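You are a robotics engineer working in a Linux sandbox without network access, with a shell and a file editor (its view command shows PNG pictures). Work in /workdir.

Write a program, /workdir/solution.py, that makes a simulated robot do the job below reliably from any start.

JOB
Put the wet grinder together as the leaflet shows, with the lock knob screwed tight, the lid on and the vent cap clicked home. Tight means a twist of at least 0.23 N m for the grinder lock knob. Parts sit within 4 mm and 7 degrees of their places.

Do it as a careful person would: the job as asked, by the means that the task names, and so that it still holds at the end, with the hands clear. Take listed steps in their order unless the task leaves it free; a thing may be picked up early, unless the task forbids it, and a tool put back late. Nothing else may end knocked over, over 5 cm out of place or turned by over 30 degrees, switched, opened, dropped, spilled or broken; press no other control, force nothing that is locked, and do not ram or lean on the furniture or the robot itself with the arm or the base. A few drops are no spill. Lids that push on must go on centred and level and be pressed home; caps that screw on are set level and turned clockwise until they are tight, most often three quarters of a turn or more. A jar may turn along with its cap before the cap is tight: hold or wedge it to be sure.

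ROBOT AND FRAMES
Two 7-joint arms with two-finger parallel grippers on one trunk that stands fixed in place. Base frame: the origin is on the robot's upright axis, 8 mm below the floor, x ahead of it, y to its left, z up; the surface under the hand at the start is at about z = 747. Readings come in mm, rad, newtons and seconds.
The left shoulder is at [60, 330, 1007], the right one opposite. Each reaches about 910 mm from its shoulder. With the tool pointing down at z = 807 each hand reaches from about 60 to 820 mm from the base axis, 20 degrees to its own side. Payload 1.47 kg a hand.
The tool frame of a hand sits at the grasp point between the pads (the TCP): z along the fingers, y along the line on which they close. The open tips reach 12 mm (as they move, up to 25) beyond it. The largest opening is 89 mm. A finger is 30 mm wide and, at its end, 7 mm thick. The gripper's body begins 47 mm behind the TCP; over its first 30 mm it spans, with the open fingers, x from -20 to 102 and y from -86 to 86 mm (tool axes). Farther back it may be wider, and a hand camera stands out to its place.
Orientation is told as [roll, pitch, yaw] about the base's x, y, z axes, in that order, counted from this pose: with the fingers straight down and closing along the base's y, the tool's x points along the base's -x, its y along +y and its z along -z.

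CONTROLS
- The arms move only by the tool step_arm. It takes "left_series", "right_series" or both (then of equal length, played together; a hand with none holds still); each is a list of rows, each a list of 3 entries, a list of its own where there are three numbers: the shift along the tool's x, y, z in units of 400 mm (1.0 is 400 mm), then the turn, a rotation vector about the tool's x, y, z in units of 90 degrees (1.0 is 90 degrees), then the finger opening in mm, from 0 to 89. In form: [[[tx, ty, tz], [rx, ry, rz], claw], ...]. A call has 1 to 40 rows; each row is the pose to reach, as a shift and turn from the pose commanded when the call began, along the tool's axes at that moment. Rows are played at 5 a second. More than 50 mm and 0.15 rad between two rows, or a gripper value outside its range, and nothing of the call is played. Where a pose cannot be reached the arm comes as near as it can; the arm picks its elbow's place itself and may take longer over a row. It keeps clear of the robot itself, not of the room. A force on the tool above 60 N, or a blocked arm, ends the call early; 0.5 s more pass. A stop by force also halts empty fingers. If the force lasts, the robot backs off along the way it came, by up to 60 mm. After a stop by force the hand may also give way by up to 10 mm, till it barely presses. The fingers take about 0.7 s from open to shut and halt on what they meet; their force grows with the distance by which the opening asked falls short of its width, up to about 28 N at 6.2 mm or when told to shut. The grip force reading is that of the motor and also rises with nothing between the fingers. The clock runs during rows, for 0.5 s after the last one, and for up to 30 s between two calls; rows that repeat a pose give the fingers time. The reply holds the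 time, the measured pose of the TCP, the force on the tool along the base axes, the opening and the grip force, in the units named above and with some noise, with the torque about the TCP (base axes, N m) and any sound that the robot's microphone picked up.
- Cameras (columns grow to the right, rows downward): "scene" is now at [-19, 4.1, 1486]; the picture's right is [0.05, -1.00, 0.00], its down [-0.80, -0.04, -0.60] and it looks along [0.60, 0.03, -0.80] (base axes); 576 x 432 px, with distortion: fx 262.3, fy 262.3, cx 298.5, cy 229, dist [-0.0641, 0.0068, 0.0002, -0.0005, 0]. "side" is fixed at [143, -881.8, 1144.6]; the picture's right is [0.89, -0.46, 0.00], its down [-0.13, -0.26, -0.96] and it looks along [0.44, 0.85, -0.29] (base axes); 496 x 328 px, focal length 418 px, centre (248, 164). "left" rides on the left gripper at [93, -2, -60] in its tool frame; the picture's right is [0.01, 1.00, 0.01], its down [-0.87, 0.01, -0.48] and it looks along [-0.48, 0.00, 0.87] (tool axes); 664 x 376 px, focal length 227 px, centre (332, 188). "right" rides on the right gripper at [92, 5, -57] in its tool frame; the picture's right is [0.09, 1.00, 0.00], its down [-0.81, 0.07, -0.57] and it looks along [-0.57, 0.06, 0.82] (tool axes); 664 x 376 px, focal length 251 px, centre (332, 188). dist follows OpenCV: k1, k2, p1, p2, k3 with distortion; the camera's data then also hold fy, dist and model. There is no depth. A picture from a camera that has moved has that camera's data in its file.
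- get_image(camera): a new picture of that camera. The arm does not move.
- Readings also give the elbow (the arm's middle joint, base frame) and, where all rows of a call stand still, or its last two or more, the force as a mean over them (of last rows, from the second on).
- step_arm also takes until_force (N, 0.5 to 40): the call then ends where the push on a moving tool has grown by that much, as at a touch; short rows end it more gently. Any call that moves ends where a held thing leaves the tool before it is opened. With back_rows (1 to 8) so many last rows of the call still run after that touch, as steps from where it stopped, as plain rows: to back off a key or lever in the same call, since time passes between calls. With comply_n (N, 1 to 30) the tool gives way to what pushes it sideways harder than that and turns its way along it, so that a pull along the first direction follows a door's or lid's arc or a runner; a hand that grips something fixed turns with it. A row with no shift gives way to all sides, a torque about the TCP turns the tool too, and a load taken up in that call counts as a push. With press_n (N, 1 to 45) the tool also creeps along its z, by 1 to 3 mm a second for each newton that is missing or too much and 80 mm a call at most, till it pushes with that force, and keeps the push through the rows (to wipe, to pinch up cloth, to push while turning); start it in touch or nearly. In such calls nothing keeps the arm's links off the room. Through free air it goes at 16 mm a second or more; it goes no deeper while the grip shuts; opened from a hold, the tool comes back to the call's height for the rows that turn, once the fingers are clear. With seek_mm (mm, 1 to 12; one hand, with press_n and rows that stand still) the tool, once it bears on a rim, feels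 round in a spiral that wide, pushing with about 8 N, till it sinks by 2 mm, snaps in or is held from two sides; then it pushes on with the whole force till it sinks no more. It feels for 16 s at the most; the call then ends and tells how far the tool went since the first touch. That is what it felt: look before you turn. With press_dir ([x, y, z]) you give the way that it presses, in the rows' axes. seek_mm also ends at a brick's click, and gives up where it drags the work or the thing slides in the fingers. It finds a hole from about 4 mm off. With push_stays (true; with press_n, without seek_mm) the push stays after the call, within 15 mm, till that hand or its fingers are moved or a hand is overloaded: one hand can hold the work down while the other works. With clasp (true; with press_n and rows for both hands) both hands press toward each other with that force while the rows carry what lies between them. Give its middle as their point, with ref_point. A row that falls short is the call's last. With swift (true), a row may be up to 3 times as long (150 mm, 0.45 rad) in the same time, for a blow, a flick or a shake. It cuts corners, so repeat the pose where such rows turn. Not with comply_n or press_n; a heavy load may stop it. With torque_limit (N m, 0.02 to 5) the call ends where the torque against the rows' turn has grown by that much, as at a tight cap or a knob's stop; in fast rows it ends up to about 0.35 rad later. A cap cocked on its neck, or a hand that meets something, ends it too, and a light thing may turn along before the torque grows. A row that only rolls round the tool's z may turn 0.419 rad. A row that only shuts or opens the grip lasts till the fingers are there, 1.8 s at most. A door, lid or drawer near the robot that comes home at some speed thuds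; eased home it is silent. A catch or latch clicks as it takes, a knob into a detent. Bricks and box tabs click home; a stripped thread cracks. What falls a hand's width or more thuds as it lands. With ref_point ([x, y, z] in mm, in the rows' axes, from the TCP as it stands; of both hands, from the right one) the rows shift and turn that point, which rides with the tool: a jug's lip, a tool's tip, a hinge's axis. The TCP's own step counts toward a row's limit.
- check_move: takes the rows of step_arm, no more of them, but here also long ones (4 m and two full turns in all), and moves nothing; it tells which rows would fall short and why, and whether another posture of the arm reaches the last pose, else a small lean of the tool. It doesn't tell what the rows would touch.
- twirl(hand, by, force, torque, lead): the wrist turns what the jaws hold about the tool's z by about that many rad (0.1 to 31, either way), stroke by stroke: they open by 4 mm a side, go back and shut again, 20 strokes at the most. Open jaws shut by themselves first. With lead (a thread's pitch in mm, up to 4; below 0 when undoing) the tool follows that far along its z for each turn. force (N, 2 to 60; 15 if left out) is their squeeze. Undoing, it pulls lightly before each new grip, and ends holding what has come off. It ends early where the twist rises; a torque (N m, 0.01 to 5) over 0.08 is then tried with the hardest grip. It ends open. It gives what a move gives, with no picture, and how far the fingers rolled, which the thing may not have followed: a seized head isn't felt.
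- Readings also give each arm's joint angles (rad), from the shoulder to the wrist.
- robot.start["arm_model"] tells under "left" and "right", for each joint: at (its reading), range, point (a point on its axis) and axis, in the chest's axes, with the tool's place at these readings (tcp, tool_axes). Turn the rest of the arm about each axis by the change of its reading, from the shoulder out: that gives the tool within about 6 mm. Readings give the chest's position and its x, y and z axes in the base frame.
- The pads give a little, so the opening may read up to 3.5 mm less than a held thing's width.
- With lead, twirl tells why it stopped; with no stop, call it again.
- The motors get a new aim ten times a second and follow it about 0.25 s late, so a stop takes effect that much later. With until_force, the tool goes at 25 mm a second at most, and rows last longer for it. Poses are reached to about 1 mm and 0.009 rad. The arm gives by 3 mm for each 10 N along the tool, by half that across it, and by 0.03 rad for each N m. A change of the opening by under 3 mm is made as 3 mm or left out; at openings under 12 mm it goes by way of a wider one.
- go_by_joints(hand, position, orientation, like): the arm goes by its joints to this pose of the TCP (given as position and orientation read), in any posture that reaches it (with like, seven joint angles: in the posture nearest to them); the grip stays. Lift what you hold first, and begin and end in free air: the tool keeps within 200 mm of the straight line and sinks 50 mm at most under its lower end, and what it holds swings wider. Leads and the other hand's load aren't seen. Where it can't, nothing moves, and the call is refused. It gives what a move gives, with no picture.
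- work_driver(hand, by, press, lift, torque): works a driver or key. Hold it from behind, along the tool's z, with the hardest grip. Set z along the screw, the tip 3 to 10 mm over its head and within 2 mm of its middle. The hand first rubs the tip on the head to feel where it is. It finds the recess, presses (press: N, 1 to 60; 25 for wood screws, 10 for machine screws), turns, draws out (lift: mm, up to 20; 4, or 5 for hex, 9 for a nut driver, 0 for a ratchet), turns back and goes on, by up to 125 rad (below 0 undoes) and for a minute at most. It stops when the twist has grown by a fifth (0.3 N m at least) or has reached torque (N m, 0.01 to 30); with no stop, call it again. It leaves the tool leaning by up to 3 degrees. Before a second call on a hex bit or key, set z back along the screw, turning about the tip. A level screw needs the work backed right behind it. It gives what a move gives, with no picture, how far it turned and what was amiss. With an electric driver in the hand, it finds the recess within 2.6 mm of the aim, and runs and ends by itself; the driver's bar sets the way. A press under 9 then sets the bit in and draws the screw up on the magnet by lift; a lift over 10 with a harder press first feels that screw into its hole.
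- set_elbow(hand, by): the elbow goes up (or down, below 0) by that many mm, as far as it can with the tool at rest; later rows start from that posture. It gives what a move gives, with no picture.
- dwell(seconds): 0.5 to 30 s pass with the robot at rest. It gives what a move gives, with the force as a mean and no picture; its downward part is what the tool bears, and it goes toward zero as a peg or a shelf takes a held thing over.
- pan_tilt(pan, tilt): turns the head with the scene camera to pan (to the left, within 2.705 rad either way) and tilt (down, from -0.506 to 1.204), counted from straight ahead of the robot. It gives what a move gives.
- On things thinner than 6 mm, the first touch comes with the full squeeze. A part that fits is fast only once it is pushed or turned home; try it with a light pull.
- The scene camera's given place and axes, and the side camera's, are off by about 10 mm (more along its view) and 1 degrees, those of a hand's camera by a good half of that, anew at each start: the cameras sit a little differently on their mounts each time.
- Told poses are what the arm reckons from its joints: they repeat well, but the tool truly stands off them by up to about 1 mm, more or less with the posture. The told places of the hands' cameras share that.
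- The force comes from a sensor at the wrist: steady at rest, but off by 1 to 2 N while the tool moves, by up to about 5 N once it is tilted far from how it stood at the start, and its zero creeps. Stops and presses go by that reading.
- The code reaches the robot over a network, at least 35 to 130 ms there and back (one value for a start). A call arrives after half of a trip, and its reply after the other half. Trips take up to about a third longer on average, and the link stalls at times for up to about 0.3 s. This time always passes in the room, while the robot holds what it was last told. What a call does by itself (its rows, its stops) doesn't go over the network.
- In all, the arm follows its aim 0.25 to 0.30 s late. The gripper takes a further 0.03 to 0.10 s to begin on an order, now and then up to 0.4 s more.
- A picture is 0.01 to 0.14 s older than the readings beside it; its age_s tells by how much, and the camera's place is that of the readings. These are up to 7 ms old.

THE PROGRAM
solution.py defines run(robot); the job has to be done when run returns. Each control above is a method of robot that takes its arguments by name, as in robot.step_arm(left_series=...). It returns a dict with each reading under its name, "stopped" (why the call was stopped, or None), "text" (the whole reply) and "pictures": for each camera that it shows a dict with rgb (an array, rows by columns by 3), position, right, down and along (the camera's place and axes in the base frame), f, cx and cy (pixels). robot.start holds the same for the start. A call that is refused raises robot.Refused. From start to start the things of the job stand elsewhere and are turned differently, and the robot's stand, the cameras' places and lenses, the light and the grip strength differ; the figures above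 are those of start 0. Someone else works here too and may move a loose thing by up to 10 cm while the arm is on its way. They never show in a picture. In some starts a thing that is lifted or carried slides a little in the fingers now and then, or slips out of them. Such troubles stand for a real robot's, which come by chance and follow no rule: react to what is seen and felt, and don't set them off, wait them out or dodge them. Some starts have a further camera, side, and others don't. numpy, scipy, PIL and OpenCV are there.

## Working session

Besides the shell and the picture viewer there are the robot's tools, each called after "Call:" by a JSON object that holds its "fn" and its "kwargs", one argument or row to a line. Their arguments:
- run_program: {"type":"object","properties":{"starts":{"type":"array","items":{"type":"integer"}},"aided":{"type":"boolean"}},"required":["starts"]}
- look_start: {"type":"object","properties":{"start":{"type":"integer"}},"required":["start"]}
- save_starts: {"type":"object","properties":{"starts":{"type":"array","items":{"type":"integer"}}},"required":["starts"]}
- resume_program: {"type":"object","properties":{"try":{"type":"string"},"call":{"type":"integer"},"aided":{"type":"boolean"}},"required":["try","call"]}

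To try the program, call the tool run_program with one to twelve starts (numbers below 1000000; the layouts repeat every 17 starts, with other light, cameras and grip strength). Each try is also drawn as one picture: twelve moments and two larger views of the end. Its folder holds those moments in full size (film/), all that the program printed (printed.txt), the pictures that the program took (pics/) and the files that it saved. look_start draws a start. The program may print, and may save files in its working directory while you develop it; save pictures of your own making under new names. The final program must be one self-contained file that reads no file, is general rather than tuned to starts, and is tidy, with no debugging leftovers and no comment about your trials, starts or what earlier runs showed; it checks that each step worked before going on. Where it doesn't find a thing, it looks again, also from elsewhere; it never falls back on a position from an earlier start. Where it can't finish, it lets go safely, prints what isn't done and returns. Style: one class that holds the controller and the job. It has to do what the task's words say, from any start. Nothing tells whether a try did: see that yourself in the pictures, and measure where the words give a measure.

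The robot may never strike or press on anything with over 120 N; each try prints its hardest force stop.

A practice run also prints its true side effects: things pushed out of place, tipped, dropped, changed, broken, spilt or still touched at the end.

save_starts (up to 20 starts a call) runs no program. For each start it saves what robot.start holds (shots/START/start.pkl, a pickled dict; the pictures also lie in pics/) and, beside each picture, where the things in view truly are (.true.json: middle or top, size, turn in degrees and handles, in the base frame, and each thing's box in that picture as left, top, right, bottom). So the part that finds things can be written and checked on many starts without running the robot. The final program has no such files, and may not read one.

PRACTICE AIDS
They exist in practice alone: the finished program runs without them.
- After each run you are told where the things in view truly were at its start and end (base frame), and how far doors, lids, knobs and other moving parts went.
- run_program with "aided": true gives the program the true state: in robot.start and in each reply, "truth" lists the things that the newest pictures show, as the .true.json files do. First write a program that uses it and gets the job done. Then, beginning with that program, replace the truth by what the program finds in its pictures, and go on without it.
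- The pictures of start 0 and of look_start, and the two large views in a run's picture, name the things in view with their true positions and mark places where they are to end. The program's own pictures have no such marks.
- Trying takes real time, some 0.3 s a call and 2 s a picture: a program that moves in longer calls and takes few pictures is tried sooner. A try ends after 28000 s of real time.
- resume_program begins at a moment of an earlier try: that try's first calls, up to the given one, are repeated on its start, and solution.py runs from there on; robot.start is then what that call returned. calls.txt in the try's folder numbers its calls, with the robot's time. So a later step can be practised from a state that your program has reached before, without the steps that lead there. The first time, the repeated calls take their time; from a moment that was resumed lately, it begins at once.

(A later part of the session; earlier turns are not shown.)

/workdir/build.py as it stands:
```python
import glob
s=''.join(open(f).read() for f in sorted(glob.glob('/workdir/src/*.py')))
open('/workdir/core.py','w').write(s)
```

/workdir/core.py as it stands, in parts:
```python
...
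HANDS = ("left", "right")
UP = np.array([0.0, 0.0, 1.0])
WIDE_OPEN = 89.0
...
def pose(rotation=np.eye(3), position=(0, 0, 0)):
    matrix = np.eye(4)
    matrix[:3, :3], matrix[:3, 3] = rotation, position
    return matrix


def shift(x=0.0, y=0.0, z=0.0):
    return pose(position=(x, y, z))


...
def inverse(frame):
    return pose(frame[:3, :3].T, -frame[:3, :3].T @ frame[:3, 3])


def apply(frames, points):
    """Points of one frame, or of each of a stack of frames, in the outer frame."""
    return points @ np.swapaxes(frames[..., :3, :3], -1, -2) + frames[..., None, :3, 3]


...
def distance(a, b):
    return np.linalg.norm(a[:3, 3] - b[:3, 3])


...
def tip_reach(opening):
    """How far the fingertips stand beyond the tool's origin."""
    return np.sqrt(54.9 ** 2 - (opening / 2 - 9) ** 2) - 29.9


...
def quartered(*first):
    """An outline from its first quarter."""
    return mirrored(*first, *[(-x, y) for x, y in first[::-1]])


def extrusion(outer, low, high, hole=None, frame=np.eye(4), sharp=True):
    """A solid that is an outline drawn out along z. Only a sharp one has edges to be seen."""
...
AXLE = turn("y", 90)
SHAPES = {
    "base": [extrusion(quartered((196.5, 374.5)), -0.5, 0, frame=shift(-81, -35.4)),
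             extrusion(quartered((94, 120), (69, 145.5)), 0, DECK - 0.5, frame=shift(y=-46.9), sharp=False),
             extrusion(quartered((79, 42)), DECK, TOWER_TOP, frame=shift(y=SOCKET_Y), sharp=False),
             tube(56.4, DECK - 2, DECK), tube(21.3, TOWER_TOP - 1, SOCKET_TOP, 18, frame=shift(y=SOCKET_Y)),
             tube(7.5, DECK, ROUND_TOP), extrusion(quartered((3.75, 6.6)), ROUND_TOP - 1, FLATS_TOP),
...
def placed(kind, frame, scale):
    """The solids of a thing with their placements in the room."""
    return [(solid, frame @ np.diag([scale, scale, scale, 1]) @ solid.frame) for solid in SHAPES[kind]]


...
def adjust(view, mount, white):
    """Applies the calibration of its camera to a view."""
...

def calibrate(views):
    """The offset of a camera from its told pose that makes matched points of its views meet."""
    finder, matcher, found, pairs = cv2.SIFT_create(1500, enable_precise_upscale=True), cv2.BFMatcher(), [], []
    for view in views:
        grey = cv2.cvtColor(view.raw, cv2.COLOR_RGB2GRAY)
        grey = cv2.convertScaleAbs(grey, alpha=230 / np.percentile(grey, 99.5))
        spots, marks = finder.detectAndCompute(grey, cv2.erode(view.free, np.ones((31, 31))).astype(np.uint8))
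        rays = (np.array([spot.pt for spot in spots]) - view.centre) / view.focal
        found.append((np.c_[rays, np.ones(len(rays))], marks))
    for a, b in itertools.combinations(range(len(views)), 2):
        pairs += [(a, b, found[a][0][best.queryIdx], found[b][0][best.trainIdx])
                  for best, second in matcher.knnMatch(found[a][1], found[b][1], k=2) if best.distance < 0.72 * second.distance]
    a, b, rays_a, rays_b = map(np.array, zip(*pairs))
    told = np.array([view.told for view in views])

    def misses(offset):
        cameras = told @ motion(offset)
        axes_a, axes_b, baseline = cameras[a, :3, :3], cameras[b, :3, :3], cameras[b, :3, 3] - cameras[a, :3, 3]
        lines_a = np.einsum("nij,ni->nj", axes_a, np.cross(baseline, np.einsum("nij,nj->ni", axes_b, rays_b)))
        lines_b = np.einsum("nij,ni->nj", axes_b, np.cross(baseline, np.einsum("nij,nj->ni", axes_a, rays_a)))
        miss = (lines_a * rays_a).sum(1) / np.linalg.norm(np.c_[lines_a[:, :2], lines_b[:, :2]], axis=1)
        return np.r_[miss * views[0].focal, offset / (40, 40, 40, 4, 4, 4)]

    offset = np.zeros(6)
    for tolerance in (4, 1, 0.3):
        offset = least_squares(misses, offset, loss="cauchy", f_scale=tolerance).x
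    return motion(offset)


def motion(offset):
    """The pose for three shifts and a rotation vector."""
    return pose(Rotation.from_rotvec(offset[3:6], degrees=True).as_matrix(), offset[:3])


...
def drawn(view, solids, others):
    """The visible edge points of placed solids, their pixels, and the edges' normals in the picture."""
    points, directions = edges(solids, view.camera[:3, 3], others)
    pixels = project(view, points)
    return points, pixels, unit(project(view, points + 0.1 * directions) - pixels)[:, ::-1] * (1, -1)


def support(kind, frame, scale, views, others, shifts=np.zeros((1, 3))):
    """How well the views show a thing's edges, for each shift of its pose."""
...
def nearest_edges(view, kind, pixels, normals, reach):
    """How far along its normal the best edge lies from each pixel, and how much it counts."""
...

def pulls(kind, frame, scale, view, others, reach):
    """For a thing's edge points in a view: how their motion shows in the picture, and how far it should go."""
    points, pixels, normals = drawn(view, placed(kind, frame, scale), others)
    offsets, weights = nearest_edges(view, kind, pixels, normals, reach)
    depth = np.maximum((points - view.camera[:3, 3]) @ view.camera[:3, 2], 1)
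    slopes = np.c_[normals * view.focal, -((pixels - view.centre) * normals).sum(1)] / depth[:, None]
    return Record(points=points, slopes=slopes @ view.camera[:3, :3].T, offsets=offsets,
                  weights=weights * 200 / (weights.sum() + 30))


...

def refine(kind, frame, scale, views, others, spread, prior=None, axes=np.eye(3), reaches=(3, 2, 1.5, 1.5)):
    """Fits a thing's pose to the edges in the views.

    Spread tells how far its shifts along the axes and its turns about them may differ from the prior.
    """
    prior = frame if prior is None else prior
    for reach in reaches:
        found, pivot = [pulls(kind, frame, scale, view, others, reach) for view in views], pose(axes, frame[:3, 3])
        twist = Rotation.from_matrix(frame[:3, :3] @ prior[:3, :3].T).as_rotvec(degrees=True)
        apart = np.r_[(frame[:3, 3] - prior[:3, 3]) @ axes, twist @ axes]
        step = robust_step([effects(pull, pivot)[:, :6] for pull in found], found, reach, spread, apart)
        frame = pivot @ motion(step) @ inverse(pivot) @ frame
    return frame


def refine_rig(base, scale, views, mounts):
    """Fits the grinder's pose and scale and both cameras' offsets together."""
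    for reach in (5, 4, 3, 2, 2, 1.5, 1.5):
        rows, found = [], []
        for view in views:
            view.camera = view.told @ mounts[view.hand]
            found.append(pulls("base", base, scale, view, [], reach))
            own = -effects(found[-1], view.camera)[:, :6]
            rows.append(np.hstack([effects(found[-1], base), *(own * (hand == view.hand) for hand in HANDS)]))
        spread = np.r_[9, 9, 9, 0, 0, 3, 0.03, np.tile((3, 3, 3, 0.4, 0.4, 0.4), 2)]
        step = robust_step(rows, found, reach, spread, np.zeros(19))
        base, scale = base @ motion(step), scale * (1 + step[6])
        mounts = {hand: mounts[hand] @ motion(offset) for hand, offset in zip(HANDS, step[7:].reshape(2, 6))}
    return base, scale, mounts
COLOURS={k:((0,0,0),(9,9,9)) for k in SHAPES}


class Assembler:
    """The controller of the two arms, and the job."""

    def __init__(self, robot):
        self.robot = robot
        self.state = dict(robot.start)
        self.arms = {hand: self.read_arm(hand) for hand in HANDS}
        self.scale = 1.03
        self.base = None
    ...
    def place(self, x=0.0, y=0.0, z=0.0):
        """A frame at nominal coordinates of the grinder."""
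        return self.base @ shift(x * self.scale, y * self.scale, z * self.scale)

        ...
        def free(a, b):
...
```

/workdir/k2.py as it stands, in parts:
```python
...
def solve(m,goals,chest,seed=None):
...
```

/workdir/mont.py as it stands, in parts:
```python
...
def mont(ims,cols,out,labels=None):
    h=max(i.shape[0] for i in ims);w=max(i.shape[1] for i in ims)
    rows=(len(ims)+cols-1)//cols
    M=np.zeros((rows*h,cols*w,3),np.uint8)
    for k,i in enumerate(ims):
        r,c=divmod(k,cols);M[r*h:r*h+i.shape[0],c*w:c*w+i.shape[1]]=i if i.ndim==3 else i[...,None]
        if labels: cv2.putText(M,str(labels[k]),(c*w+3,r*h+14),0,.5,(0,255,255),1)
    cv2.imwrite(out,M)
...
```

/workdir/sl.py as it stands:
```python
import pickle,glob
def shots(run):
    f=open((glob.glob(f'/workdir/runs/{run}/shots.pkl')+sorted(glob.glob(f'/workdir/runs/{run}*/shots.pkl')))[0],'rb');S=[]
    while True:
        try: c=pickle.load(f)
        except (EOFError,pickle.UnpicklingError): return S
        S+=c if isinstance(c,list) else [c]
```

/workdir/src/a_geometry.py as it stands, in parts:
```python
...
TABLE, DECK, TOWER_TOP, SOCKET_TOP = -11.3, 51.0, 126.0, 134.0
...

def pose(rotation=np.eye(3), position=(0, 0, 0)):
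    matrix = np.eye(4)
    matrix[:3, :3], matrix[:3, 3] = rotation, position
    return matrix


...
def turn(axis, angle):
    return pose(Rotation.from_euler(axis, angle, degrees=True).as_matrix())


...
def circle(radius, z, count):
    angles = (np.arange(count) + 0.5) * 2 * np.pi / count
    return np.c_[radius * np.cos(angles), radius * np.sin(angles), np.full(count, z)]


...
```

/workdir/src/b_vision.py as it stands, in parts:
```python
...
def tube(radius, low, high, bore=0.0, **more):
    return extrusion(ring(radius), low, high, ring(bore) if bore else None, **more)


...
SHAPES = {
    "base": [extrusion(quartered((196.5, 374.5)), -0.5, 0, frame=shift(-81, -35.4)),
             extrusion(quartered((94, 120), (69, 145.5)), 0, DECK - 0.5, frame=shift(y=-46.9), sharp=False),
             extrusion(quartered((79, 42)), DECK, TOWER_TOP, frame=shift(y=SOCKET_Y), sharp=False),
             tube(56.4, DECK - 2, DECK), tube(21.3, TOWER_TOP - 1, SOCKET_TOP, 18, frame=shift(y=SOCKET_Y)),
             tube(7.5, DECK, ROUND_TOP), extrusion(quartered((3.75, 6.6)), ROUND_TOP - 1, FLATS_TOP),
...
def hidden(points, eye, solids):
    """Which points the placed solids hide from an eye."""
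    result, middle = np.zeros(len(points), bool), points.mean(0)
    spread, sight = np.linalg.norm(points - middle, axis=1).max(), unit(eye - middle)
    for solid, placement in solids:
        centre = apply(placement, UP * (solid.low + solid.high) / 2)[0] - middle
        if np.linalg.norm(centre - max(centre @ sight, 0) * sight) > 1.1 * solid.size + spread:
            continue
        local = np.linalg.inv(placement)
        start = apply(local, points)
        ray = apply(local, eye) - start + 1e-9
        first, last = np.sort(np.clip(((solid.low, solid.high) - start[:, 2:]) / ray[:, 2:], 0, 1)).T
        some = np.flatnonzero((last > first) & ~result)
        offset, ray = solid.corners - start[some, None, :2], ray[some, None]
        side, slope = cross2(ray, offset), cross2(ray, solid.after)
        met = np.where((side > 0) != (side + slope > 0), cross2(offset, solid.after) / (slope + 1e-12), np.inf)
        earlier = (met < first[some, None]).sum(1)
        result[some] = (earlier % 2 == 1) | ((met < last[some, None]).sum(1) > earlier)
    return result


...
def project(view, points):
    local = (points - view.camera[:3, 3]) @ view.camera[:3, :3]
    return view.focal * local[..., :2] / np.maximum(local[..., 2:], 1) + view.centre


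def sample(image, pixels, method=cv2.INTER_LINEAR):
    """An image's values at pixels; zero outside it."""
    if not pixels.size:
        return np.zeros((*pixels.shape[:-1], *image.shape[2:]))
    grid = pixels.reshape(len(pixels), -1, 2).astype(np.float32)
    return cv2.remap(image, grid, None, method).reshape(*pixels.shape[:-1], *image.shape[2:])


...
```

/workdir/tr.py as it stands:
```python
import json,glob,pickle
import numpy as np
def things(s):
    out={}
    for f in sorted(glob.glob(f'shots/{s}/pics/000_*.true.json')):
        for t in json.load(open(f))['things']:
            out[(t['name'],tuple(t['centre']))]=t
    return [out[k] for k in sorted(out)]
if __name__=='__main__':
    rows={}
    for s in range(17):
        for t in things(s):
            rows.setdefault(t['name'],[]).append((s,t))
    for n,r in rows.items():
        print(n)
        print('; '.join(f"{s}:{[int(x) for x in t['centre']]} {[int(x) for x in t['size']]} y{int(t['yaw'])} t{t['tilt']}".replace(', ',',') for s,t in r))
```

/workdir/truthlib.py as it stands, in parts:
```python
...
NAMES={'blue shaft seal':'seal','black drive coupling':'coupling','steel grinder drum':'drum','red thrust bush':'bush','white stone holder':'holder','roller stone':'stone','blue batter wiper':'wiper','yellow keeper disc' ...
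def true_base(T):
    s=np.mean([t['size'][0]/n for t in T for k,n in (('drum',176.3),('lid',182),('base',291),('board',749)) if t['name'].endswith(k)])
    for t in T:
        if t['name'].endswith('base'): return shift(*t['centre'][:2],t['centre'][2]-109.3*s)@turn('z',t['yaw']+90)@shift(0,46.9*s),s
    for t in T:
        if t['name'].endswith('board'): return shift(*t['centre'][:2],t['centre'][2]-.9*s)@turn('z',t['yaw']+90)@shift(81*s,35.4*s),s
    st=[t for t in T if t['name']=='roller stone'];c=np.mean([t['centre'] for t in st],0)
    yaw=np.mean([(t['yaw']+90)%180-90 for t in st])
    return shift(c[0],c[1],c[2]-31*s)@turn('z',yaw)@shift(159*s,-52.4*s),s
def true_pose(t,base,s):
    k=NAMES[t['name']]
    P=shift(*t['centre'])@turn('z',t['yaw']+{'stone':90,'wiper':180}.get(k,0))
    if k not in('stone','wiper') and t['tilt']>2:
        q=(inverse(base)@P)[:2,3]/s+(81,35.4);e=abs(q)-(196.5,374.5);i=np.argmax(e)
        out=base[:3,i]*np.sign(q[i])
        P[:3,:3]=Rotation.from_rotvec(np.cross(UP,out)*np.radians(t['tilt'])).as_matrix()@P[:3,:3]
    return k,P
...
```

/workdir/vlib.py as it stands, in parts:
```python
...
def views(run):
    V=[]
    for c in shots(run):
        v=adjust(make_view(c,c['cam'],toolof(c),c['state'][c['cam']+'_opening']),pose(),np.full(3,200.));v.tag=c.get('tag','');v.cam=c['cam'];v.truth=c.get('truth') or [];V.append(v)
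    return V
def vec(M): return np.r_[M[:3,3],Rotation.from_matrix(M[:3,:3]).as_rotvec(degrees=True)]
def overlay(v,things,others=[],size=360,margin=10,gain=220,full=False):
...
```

View /workdir/v/a.png

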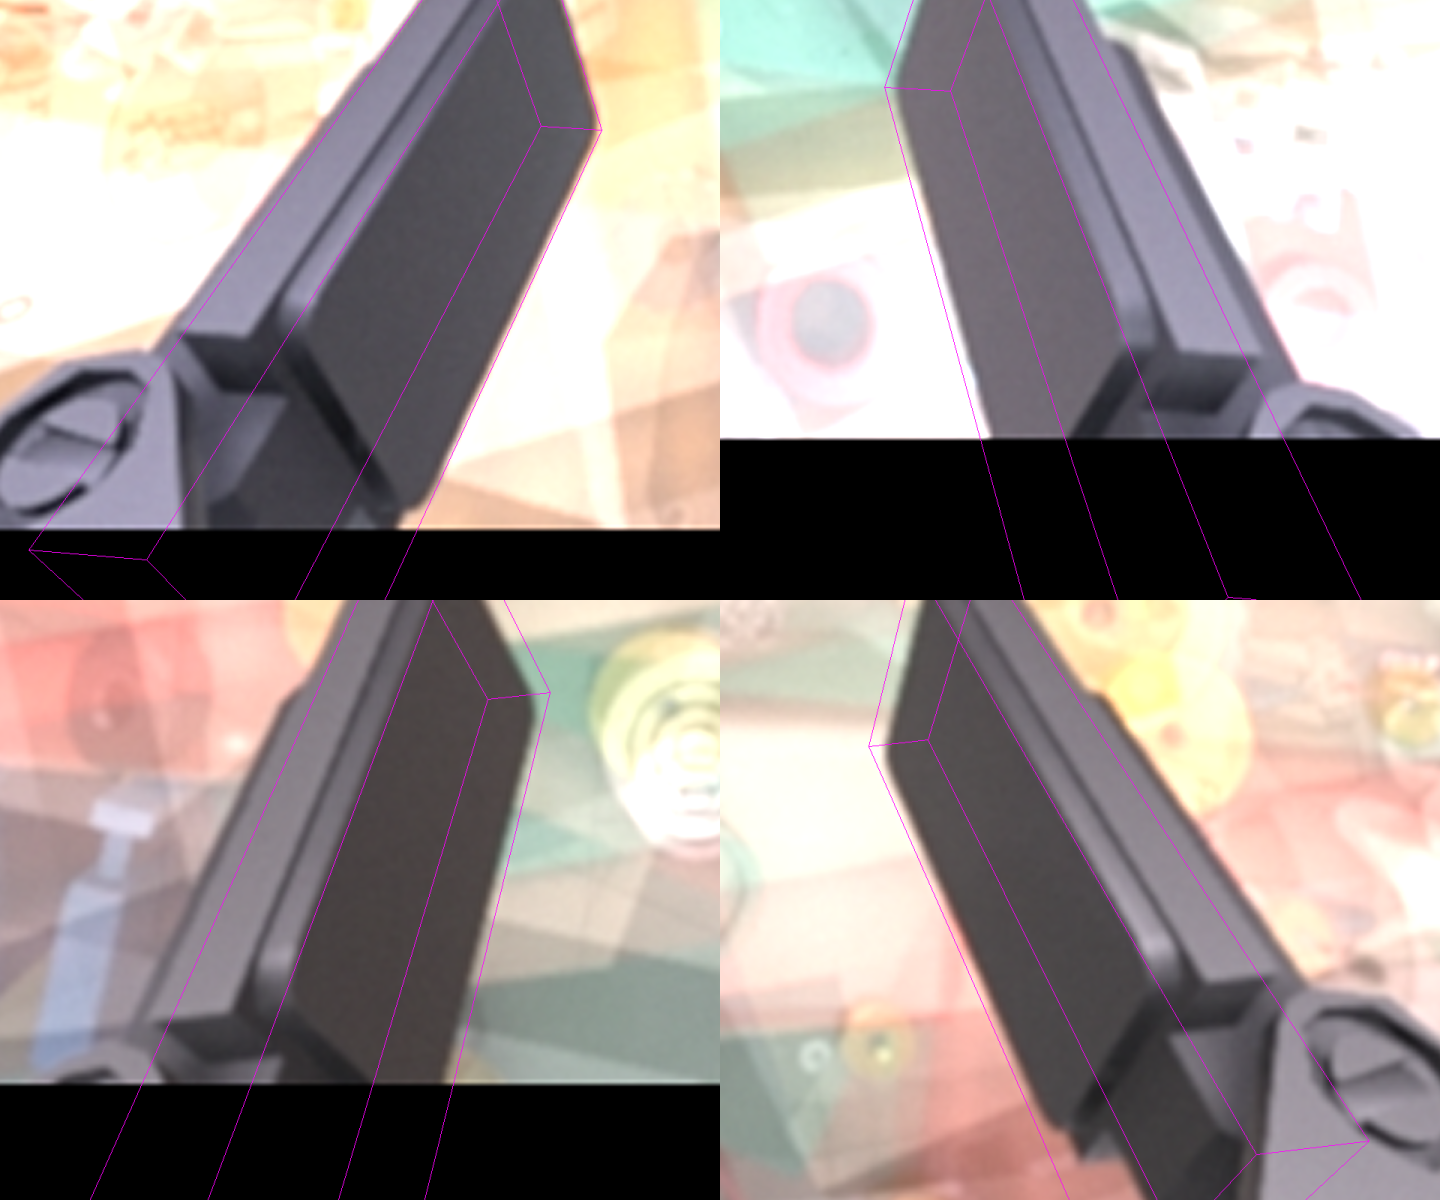

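```bash
cd /workdir && python - <<'EOF'
p='src/b_vision.py';s=open(p).read()
a=s.index("def pulls(")
s=s[:a]+'''def refine(kind, frame, scale, views, others, spread, prior=None, axes=np.eye(3), reaches=(3, 2, 1.5, 1.5)):
    """Fits a thing's pose and scale to the edges in the views.

    Spread tells how far its shifts along the axes, its turns about them and its scale may differ from the prior.
    """
    prior, first_scale, stiffness = frame if prior is None else prior, scale, np.diag(np.maximum(spread, 1e-5) ** -2.0)
    for reach in reaches:
        rows, offsets, weights = [], [], []
        for view in views:
            points, pixels, normals = drawn(view, placed(kind, frame, scale), others)
            offset, weight = nearest_edges(view, kind, pixels, normals, reach)
            depth = np.maximum((points - view.camera[:3, 3]) @ view.camera[:3, 2], 1)
            slopes = np.c_[normals * view.focal, -((pixels - view.centre) * normals).sum(1)] / depth[:, None]
            slopes, levers = slopes @ view.camera[:3, :3].T, points - frame[:3, 3]
            rows.append(np.c_[slopes @ axes, np.radians(np.cross(levers, slopes)) @ axes, (slopes * levers).sum(1)])
            offsets.append(offset)
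            weights.append(weight * 200 / (weight.sum() + 30))
        rows, offsets, weights = np.vstack(rows), np.concatenate(offsets), np.concatenate(weights)
        twist = Rotation.from_matrix(frame[:3, :3] @ prior[:3, :3].T).as_rotvec(degrees=True)
        apart = np.r_[(frame[:3, 3] - prior[:3, 3]) @ axes, twist @ axes, scale / first_scale - 1]
        step = np.zeros(7)
        for tolerance in (reach, reach / 2, reach / 3, reach / 3):
            weighted = rows.T * weights / (1 + ((offsets - rows @ step) / tolerance) ** 2)
            step = np.linalg.solve(weighted @ rows + stiffness, weighted @ offsets - stiffness @ apart)
        pivot = pose(axes, frame[:3, 3])
        frame, scale = pivot @ motion(step) @ inverse(pivot) @ frame, scale * (1 + step[6])
    return frame, scale


def fingertips(views):
    """Where the middle between the open fingertips appears, in the frame of the camera that took the views."""
    first = views[0]
    still = Record(rgb=np.max([view.rgb for view in views], 0), camera=inverse(first.tool) @ first.camera,
                   focal=first.focal, centre=first.centre, free=np.ones_like(first.free), cues={})
    tips, shifts = shift(z=tip_reach(WIDE_OPEN)), lattice(np.eye(3), 10, 1.25)
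    tips = shift(*shifts[support("fingers", tips, 1, [still], [], shifts).argmax()]) @ tips
    tips = refine("fingers", tips, 1, [still], [], (9, 9, 9, 0, 0, 0, 0))[0]
    return apply(inverse(still.camera), tips[:3, 3])[0]


def calibrate(views):
    """The offset of a camera from its told pose that makes matched points meet and puts the fingers in their place."""
    finder, matcher, found, pairs = cv2.SIFT_create(1500, enable_precise_upscale=True), cv2.BFMatcher(), [], []
    for view in views:
        grey = cv2.convertScaleAbs(view.rgb.mean(2), alpha=220)
        spots, marks = finder.detectAndCompute(grey, cv2.erode(view.free, np.ones((31, 31))).astype(np.uint8))
        rays = (np.array([spot.pt for spot in spots]) - view.centre) / view.focal
        found.append((np.c_[rays, np.ones(len(rays))], marks))
    for a, b in itertools.combinations(range(len(views)), 2):
        pairs += [(a, b, found[a][0][best.queryIdx], found[b][0][best.trainIdx])
                  for best, second in matcher.knnMatch(found[a][1], found[b][1], k=2) if best.distance < 0.72 * second.distance]
    a, b, rays_a, rays_b = map(np.array, zip(*pairs))
    told = np.array([view.told for view in views])

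    def misses(offset, tips, trust):
        cameras = told @ motion(offset)
        axes_a, axes_b, baseline = cameras[a, :3, :3], cameras[b, :3, :3], cameras[b, :3, 3] - cameras[a, :3, 3]
        lines_a = np.einsum("nij,ni->nj", axes_a, np.cross(baseline, np.einsum("nij,nj->ni", axes_b, rays_b)))
        lines_b = np.einsum("nij,ni->nj", axes_b, np.cross(baseline, np.einsum("nij,nj->ni", axes_a, rays_a)))
        miss = (lines_a * rays_a).sum(1) / np.linalg.norm(np.c_[lines_a[:, :2], lines_b[:, :2]], axis=1) * views[0].focal
        astray = apply(inverse(views[0].tool) @ cameras[0], tips)[0] - UP * tip_reach(WIDE_OPEN)
        return np.r_[np.sign(miss) * tolerance * np.sqrt(np.log1p((miss / tolerance) ** 2)),
                     trust * astray, offset / (40, 40, 40, 4, 4, 4)]

    offset = np.zeros(6)
    for tolerance in (4, 1, 0.4):
        offset = least_squares(misses, offset, args=(UP, 0)).x
    for view in views:
        view.camera = view.told @ motion(offset)
    tips = fingertips(views)
    DEBUG.append(misses(offset, tips, 1)[-9:-6])
    return motion(least_squares(misses, offset, args=(tips, 5)).x)
DEBUG=[]
COLOURS={k:((0,0,0),(9,9,9)) for k in SHAPES}
'''
a=s.index("def calibrate(");b=s.index("def motion(")
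s=s[:a]+'''def lattice(directions, extent, step):
    """The points of a grid along some directions, out to a distance."""
    steps = np.arange(-(extent // step), extent // step + 1) * step
    points = np.array(list(itertools.product(steps, repeat=len(directions)))) @ np.array(directions)
    return points[np.linalg.norm(points, axis=1) < extent + step / 2]


'''+s[b:]
s=s.replace('''SHAPES = {
''','''SHAPES = {
    "fingers": [extrusion(quartered((half_x, half_y)), low, high, frame=shift(y=side * (WIDE_OPEN / 2 + y)), sharp=high == 0)
                for half_x, half_y, y, low, high in ((15, 3.5, 3.5, -38, 0), (11, 4, 11, -45, -12)) for side in (1, -1)],
''')
open(p,'w').write(s)
EOF
python build.py
cat > t5.py <<'EOF'
from vlib import *
import core
R=[];ims=[]
for run in ('019_start1','017_start1','019_start3','019_start4','019_start5','017_start2','017_start7','017_start10'):
    V=[v for v in views(run) if 'survey' in v.tag];st=int(run.split('start')[1])
    M={h:calibrate([v for v in V if v.cam==h]) for h in HANDS}
    for v in V: adjust(v,M[v.cam],np.full(3,200.))
    B,s=true_base(tr.things(st));t=time.time()
    F,s2=refine('base',B,s,V,[],(9,9,9,0,0,3,.03),reaches=(4,3,2,1.5,1.5))
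    print(run,vec(M['left']),vec(M['right']),'\n   ',round(s,3),vec(inverse(B)@F),round(s2,4),round(time.time()-t,1))
    print('   ',np.array([vec(inverse(F)@refine('base',F,s2,[v],[],(9,9,0,0,0,0,0))[0])[:2] for v in V]).round(1).tolist())
    pickle.dump((M,F,s2),open(f'runs/{run}/cal.pkl','wb'))
    full=SHAPES['base'];r=[]
    for i in (0,3,4,5,7):
        SHAPES['base']=full;oth=placed('base',F,s2);SHAPES['base']=[full[i]]
        c=apply(full[i].frame,UP*full[i].high)[0]
        G,k=refine('base',F,s2,V,oth[:i]+oth[i+1:] if i!=3 else oth[2:3]+oth[5:],(9,9,9 if i!=5 else 0,0,0,1 if i==0 else 0,.05 if i<5 else 0),reaches=(2,1.5,1.5))
        r.append(np.r_[apply(inverse(F)@G,c*k)[0]/s2-c,100*(k/s2-1)])
    SHAPES['base']=full;R.append(r)
print(np.mean(R,0));print(np.std(R,0));print(np.array(DEBUG).T,np.median(DEBUG,0))
EOF
python t5.py
```

```text
019_start1 [ 0.47 -2.87  1.25 -0.52  0.22 -0.2 ] [ 4.36 -0.21  1.12  0.33 -0.17  0.89] 
    1.044 [ 0.8  -0.05 -1.05 -0.   -0.   -0.34] 1.0431 0.8
    [[-0.1, 0.1], [0.2, -0.0], [0.3, 0.4], [-0.1, -1.0], [-0.0, -0.0], [0.8, -0.9], [0.1, 0.0], [-0.3, -0.1], [0.2, -0.3], [0.0, -3.0], [-0.3, -1.1], [0.1, -0.3]]
017_start1 [ 0.47 -2.83  0.97 -0.51  0.27 -0.22] [ 3.96 -0.24  1.    0.36 -0.16  0.91] 
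    1.044 [ 0.62 -0.02 -0.61 -0.   -0.   -0.34] 1.0421 0.8
    [[-0.9, 0.1], [0.1, -0.5], [0.8, -0.1], [0.2, -0.0], [0.1, -2.0], [0.3, -0.3], [-0.9, -1.1], [-0.0, -0.0], [-0.4, -0.1], [-0.0, 0.0], [-0.1, -2.0], [0.2, -3.8]]
019_start3 [ 3.78  1.58  4.57 -0.45  0.18 -0.28] [ 5.41  2.12 10.1  -0.55  0.27 -0.22] 
    1.015 [-1.12  0.4  -2.81 -0.   -0.    0.58] 1.0146 0.8
    [[-0.4, 1.1], [-0.4, 0.6], [0.2, 0.6], [0.4, -0.2], [-0.1, 0.1], [0.3, -0.7], [-0.4, 0.6], [-0.4, 1.3], [1.1, -0.4], [0.7, -2.5], [-0.3, -1.6], [-0.9, -1.3]]
019_start4 [1.21 0.54 0.57 0.14 0.49 0.02] [-0.25  4.96 -8.61 -0.6   0.5  -0.2 ] 
    1.003 [-1.38  3.05 -1.63 -0.   -0.    0.16] 1.0014 0.8
    [[0.1, 0.5], [-0.2, 0.4], [0.4, 0.5], [-0.0, 0.5], [0.3, -1.0], [0.3, 0.2], [0.1, -0.6], [-0.0, 0.1], [0.2, -0.8], [-0.3, -3.5], [-0.0, -3.3], [-0.1, 1.0]]
019_start5 [ 5.11  1.26  0.6   0.04 -0.05  0.57] [ 2.94 -7.52  5.95 -0.6  -0.17 -0.27] 
    1.014 [-0.69  1.46 -0.02 -0.   -0.   -0.16] 1.008 0.8
    [[0.5, -0.3], [0.3, -0.4], [0.3, -0.4], [-0.2, -0.8], [0.4, -0.1], [0.7, -0.4], [-0.1, 0.3], [0.0, 0.9], [-0.0, 0.6], [-0.5, -1.6], [-0.0, 0.6], [0.3, 0.1]]
017_start2 [ 4.04  7.51  2.43 -0.17  0.46 -0.59] [ 0.09 -2.07  3.53 -0.18  0.24 -0.44] 
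    0.999 [-0.48  1.05 -1.69 -0.   -0.   -0.24] 0.9968 0.8
    [[-0.5, 0.6], [0.4, -0.3], [-0.7, 0.9], [-0.4, 1.4], [0.3, -0.6], [-0.4, -0.2], [0.0, -0.1], [0.4, 0.8], [-0.1, 0.8], [0.2, -0.2], [-0.0, -0.5], [0.6, -2.5]]
017_start7 [ 4.32  0.21  9.74 -0.39  0.48  0.34] [-1.37 -4.2   1.41  0.93  0.19 -0.1 ] 
    1.055 [-0.33  1.84 -1.09 -0.   -0.   -0.26] 1.0505 0.7
    [[-0.4, 0.1], [-0.1, -0.2], [0.7, 0.2], [0.5, -0.3], [-0.4, -0.8], [0.6, -0.1], [0.0, 0.4], [0.1, 0.4], [0.3, 0.0], [0.7, -0.3], [0.1, -0.0], [0.2, -0.0]]
017_start10 [-1.05  2.3   1.69  0.5   0.34 -0.12] [-0.17 -5.31 -3.15  0.01  0.39 -0.78] 
    1.053 [-0.72  1.95 -1.85  0.   -0.    0.2 ] 1.053 0.7
    [[0.5, -1.1], [0.5, -0.8], [0.5, 0.7], [0.7, 1.2], [0.8, 0.8], [-0.1, -1.5], [-0.4, -0.6], [-0.2, 0.6], [-0.6, 1.3], [0.0, 0.3], [0.1, 0.4], [-0.7, -0.8]]
[[ 0.74 -1.77 -0.66  0.27]
 [-0.1   0.36  1.05  0.27]
 [-0.58  0.16 -0.5  -2.91]
 [-0.    0.23  0.    0.  ]
 [ 0.02  0.1   0.58 -0.  ]]
[[0.16 0.45 0.8  0.21]
 [0.3  0.33 0.58 0.36]
 [0.32 0.4  0.57 0.66]
 [0.21 0.18 0.   0.  ]
 [0.16 0.23 0.42 0.  ]]
[[ 0.17  1.86  0.45  0.89  0.02 -0.39  0.91  0.48 -0.4   1.47  2.23  0.68  1.3   0.88  1.48 -0.95]
 [ 0.8  -0.34  0.12  0.07  0.51 -0.89 -0.49 -0.04 -0.68 -0.47  0.35 -1.31  0.29 -0.5   0.22 -0.69]
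 [-1.28 -2.62  0.43 -1.21 -3.46 -3.63 -2.2   0.14 -0.73 -1.09 -5.83  0.17 -1.19 -1.07 -2.57 -0.52]] [ 0.78 -0.19 -1.2 ]
```

```bash
cd /workdir && python - <<'EOF'
p='src/b_vision.py';s=open(p).read()
s=s.replace("((15, 3.5, 3.5, -38, 0), (11, 4, 11, -45, -12))","((15, 3.5, 3.9, -38, 0), (11, 4, 11.4, -45, -12))")
s=s.replace("extrusion(quartered((196.5, 374.5)), -0.5, 0, frame=shift(-81, -35.4))","extrusion(quartered((196.5, 375.5)), -0.5, 0, frame=shift(-80.2, -37.5))")
open(p,'w').write(s)
EOF
python build.py; python t5.py | grep -v "\[\[.*\]\]$" | tail -32
cat > t6.py <<'EOF'
from vlib import *
ims=[]
def load(run):
    V=views(run);M,F,s=pickle.load(open(f'runs/{run}/cal.pkl','rb'))
    for v in V: adjust(v,M[v.cam],np.full(3,200.))
    return V,F,s
def rect(v,F,s,o,ex,ey,r,k):
    U,W=np.meshgrid(np.arange(-r,r,1/k),np.arange(r,-r,-1/k));P=(np.array(o)+U[...,None]*np.array(ex)+W[...,None]*np.array(ey))*s
    i=np.clip(sample(v.rgb,project(v,apply(F,P.reshape(-1,3)).reshape(P.shape)),cv2.INTER_CUBIC).clip(0)[...,::-1]**.7*230,0,255).astype(np.uint8).copy()
    j=i.copy()
    for a in range(-r,r,5): c=(0,255,255) if a==0 else (255,255,0);cv2.line(j,((a+r)*k,0),((a+r)*k,999),c);cv2.line(j,(0,(a+r)*k),(999,(a+r)*k),c)
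    return cv2.addWeighted(i,.8,j,.2,0)
if __name__=='__main__':
    V,F,s=load('019_start4');X,Y=(1,0,0),(0,1,0)
    for k,o in ((7,(0,-145.5,134)),(1,(0,-145.5,134)),(10,(-200,-413,0)),(9,(-276.7,-100,0)),(5,(-150,338,0)),(7,(116.3,150,0)),(4,(-276.7,200,0)),(11,(-60,-413,0))):
        ims.append(rect(V[k],F,s,o,X,Y,30,6))
    mont(ims,4,'v/a.png')
EOF
python t6.py
```

```text
019_start1 [ 0.55 -3.3   0.66 -0.54  0.23 -0.19] [ 4.41 -0.61  0.49  0.31 -0.19  0.88] 
    1.044 [ 0.62  0.05 -0.61  0.   -0.   -0.36] 1.044 0.8
017_start1 [ 0.56 -2.96 -0.11 -0.5   0.27 -0.2 ] [ 3.82  0.18 -0.83  0.4  -0.17  0.86] 
    1.044 [ 0.22  0.21  0.8   0.   -0.   -0.34] 1.0439 0.8
019_start3 [ 3.69  1.23  4.15 -0.48  0.19 -0.26] [ 5.49  1.97  9.31 -0.54  0.25 -0.23] 
    1.015 [-1.68  1.   -1.45  0.    0.    0.49] 1.0126 0.8
019_start4 [ 1.24 -0.03 -0.03  0.09  0.49  0.03] [-0.18  4.71 -9.51 -0.6   0.49 -0.21] 
    1.003 [-1.55  3.2  -0.98  0.    0.    0.15] 1.0026 0.8
019_start5 [ 5.17  0.79  0.07  0.   -0.04  0.57] [ 2.89 -7.75  5.08 -0.6  -0.18 -0.28] 
    1.014 [-0.78  1.68  0.59  0.   -0.   -0.21] 1.0091 0.8
017_start2 [ 4.02  7.38  1.57 -0.19  0.47 -0.57] [-0.09 -1.65  1.75 -0.14  0.24 -0.48] 
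    0.999 [-0.89  1.75 -0.29  0.   -0.   -0.33] 0.9966 0.8
017_start7 [ 4.34 -0.08  8.95 -0.42  0.48  0.37] [-1.37 -4.73  0.82  0.85  0.18 -0.12] 
    1.055 [-0.45  2.04 -0.47 -0.   -0.   -0.27] 1.0526 0.8
017_start10 [-1.1   2.02  0.91  0.48  0.36 -0.11] [-0.14 -5.71 -3.75 -0.02  0.39 -0.81] 
    1.053 [-0.85  2.24 -0.24  0.   -0.   -0.01] 1.0491 0.8
[[-0.07 -0.04 -0.41  0.  ]
 [ 0.08  0.09  0.98  0.2 ]
 [-0.23 -0.05 -0.58 -2.93]
 [ 0.19 -0.05  0.    0.  ]
 [ 0.16 -0.14  0.5  -0.  ]]
[[0.09 0.13 0.55 0.06]
 [0.15 0.19 0.27 0.21]
 [0.35 0.15 0.6  0.73]
 [0.14 0.06 0.   0.  ]
 [0.2  0.29 0.45 0.  ]]
[[-0.49  1.18 -0.18  0.17 -0.48 -0.96  0.15 -0.22 -1.04  0.77  1.64 -0.04  0.62  0.16  0.86 -1.58]
 [ 0.78 -0.37  0.1   0.04  0.58 -0.94 -0.54 -0.04 -0.71 -0.48  0.42 -1.25  0.27 -0.5   0.24 -0.74]
 [-0.93 -2.29  1.31  0.5  -3.25 -3.05 -1.91  0.8  -0.43 -0.49 -5.19  1.81 -0.66 -0.8  -2.   -0.18]] [ 0.05 -0.21 -0.73]
```

View /workdir/v/a.png

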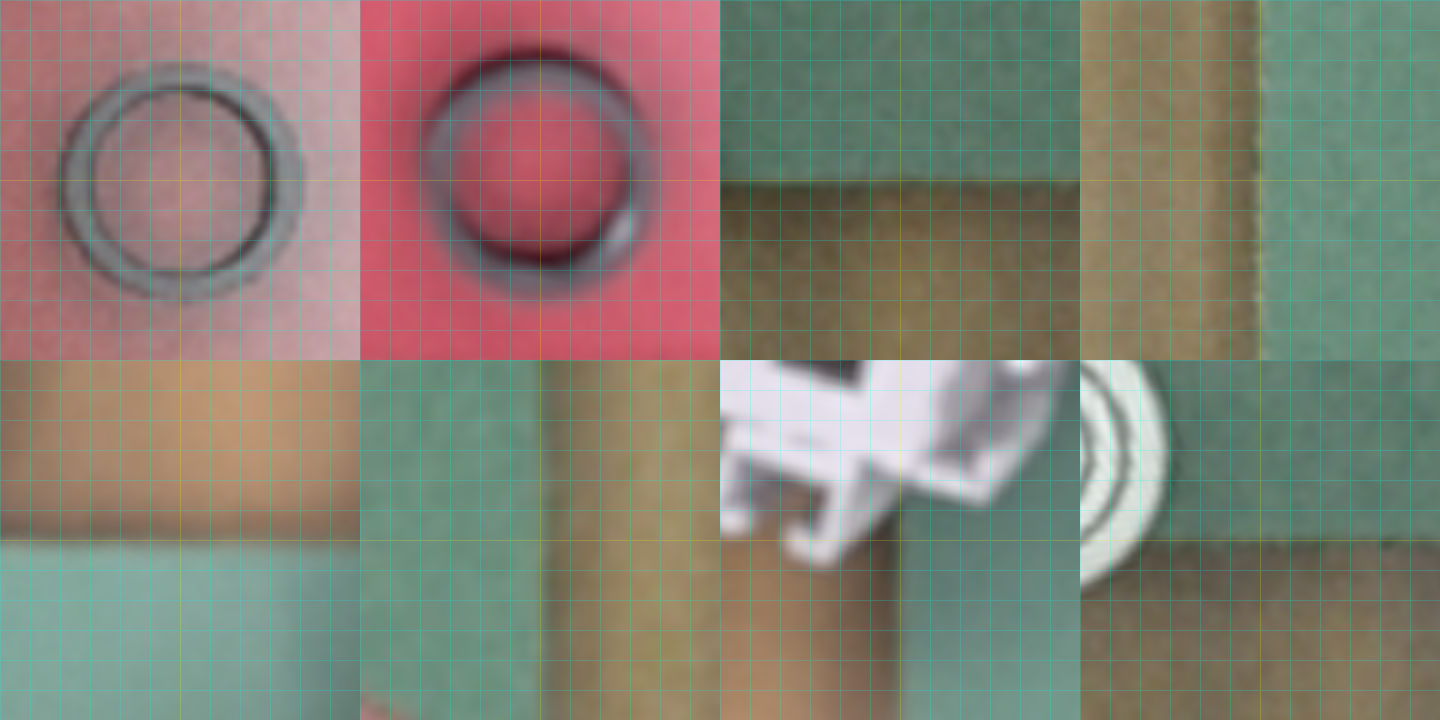

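```bash
cd /workdir && python - <<'EOF'
p='src/b_vision.py';s=open(p).read()
s=s.replace("tube(56.4, DECK - 2, DECK), tube(21.3, TOWER_TOP - 1, SOCKET_TOP, 18,","tube(56.5, DECK - 2, DECK + 0.8), tube(20.3, TOWER_TOP - 1, SOCKET_TOP, 15.8,")
s=s.replace("def fingertips(",'''def match(kind, frames, scale, views, others, shifts, spread, **how):
    """The best fit of a thing from several first guesses, each tried at all shifts: its support and its pose."""
    guesses = []
    for frame in frames:
        scores = support(kind, frame, scale, views, others, shifts)
        guesses.append((scores.max(), shift(*shifts[scores.argmax()]) @ frame))
    fits = [refine(kind, frame, scale, views, others, spread, **how)[0] for _, frame in sorted(guesses, key=first)[-2:]]
    return max(((support(kind, fit, scale, views, others)[0], fit) for fit in fits), key=first)


def fingertips(''')
s=s.replace('''    first = views[0]
    still = Record(rgb=np.max([view.rgb for view in views], 0), camera=inverse(first.tool) @ first.camera,
                   focal=first.focal, centre=first.centre, free=np.ones_like(first.free), cues={})
    tips, shifts = shift(z=tip_reach(WIDE_OPEN)), lattice(np.eye(3), 10, 1.25)
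    tips = shift(*shifts[support("fingers", tips, 1, [still], [], shifts).argmax()]) @ tips
    tips = refine("fingers", tips, 1, [still], [], (9, 9, 9, 0, 0, 0, 0))[0]
''','''    one = views[0]
    still = Record(rgb=np.max([view.rgb for view in views], 0), camera=inverse(one.tool) @ one.camera,
                   focal=one.focal, centre=one.centre, free=np.ones_like(one.free), cues={})
    _, tips = match("fingers", [shift(z=tip_reach(WIDE_OPEN))], 1, [still], [],
                    lattice(np.eye(3), 10, 1.25), (9, 9, 9, 0, 0, 0, 0))
''')
s=s.replace("first, last = np.sort","enter, leave = np.sort").replace("(last > first)","(leave > enter)").replace("met < first[some","met < enter[some").replace("met < last[some","met < leave[some")
open(p,'w').write(s)
p='src/a_geometry.py';s=open(p).read()
s=s.replace("def pose(rotation","def first(items):\n    return items[0]\n\n\ndef pose(rotation")
open(p,'w').write(s)
s=open('truthlib.py').read().replace("shift(81*s,35.4*s)","shift(80.2*s,37.5*s)").replace("(81,35.4)","(80.2,37.5)");open('truthlib.py','w').write(s)
EOF
python build.py; python t5.py | tail -13 | head -5
cat >> vlib.py <<'EOF'
def load(run):
    V=views(run)
    if os.path.exists(f'runs/{run}/cal.pkl'): M,F,s=pickle.load(open(f'runs/{run}/cal.pkl','rb'))[:3];S=[v for v in V if 'survey' in v.tag]
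    else:
        M={'right':motion(np.r_[-3.14,-4.54,4.4,-0.117,-0.261,-0.204]),'left':motion(np.r_[-0.5,1.485,-4.87,0.046,-0.257,0.03])};F,s=shift(660.1,5.85,759)@turn('z',-1),1.0
        S=views('012_start0')[3:9]
    W={}
    for h in HANDS:
        c=[]
        for v in S:
            if v.cam==h:
                adjust(v,M[h],np.ones(3));p=project(v,apply(F,circle(42*s,52*s,24)));c.append(sample(v.rgb,p)[sample(v.free,p)>.9])
        W[h]=np.median(np.vstack(c),0)
    for v in V: adjust(v,M[v.cam],W[v.cam])
    return V,F,s
def mask(v,kind,P,s):
    so=placed(kind,P,s)[:1 if kind=='lid' else 9];p=drawn(v,so,[])[1]
    lo=np.clip(p.min(0),0,(663,375)).astype(int);hi=np.clip(p.max(0)+1,0,(663,375)).astype(int);m=np.zeros(v.free.shape,np.uint8)
    if (hi>lo).all():
        U,W=np.meshgrid(np.arange(lo[0],hi[0]),np.arange(lo[1],hi[1]));r=(np.c_[U.ravel(),W.ravel()]-v.centre)/v.focal
        m[W.ravel(),U.ravel()]=hidden(apply(v.camera,np.c_[r,np.ones(len(r))]*1500),v.camera[:3,3],so)
    return (cv2.erode(m,np.ones((2,2)) if kind in('lid','spring') else np.ones((3,3)))*v.free)>0
EOF
cat > t7.py <<'EOF'
from vlib import *
ims=[];lab=[]
for run in ('012_start0','013','015','016'):
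    V,F,s=load(run)
    for v in V:
        kind,what=v.tag.split()[:2]
        if what not in('above','lifted') or (run=='015' and kind=='lid'): continue
        P=min([true_pose(t,F,s)[1] for t in v.truth if NAMES.get(t['name'])==kind],key=lambda P:np.linalg.norm((P-v.tool)[:2,3]))
        yaws={'coupling':(0,8,15,23),'knob':(0,11,22,34)}.get(kind,(0,))
        sc,G=match(kind,[P@turn('z',a) for a in yaws],s,[v],[],lattice(np.eye(3)[:2],3,1),(3,3,.5,1,1,5,0))
        G2,k=refine(kind,G,s,[v],[],(3,3,0,1,1,5,.05))
        print(v.tag,round(sc,2),vec(inverse(P)@G),round(k,3))
        ims.append(overlay(v,[(kind,G,s)],size=280));lab.append(v.tag)
mont(ims,7,'v/a.png',lab)
EOF
python t7.py
```

```text
[[-0.1  -0.04  0.02 -0.04]
 [ 0.04  0.08  0.65 -0.04]
 [ 0.13  0.04  0.07  2.32]
 [ 0.12 -0.1  -0.   -0.  ]
 [ 0.11 -0.17  0.72 -0.  ]]
seal above 0.61 [-0.16 -0.76 -0.41  0.57 -0.09 -0.01] 0.988
seal lifted 0.41 [-1.62 -0.25 -0.37  0.95 -0.2  -0.01] 0.985
coupling above 0.43 [-0.09  0.69 -0.04  0.2   0.35 16.34] 1.003
coupling lifted 0.37 [ 0.18  0.14 -0.82  0.66 -0.13 16.06] 0.995
drum above 0.6 [ 1.24 -0.38  0.36  0.1   0.3   0.  ] 1.0
drum lifted 0.57 [ 0.34 -0.73  0.    0.51 -0.5  -0.  ] 1.0
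bush above 0.66 [ 0.05 -0.76 -0.29  0.99 -0.38 -0.01] 0.996
bush lifted 0.58 [ 0.37 -0.39 -0.66  1.64 -0.61  0.04] 0.996
holder above 0.47 [ 0.16  0.05 -0.1   0.03 -0.48  0.51] 0.998
holder lifted 0.41 [-0.62 -0.32 -0.8  -0.22 -0.23  0.13] 0.994
stone above 0.14 [-2.3   0.76 -0.23 -0.01 -0.15 -0.04] 0.994
stone lifted 0.24 [-1.27 -1.24  0.03 -0.11  2.32  0.99] 0.997
stone above 0.18 [-0.66 -0.49 -0.56  0.04 -1.18  0.62] 0.996
stone lifted 0.29 [-3.7  -0.33 -0.54  0.04  0.04  0.22] 0.999
wiper above 0.46 [ 0.71 -0.11 -0.18  0.33 -0.51 -0.03] 0.982
wiper lifted 0.43 [-1.24  0.72 -0.08  0.35  0.47  0.73] 0.98
keeper above 0.59 [-0.41  0.71 -0.34  0.05 -0.15  0.16] 0.996
keeper lifted 0.52 [ 0.2   0.08 -1.63  0.14 -0.26 -1.77] 0.989
spring above 0.39 [ 0.16  0.15 -0.19  0.24 -0.05 -1.21] 0.982
spring lifted 0.13 [-1.14  0.08  0.08 -0.64 -0.12 -0.02] 1.024
collar above 0.49 [ 0.47  0.05 -0.49  0.08  0.5   0.02] 0.985
collar lifted 0.35 [-0.12  0.38 -0.64 -0.03  0.33 -0.02] 0.99
knob above 0.2 [ 1.67  0.76 -0.39  0.23 -1.34 22.72] 0.992
knob lifted 0.29 [ 1.65  1.02 -0.28 -0.13 -0.95 22.56] 0.988
vent above 0.6 [-0.48 -0.06 -0.61 -1.3   0.85  1.24] 0.995
vent lifted 0.42 [-0.12 -0.84 -0.29 -0.95  1.61 -0.05] 0.998
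lid above 0.47 [-0.4  -0.08  0.39  0.49 -0.05 -0.73] 1.001
lid lifted 0.36 [-1.06  0.08  0.8   0.13  0.06  5.11] 1.002
```

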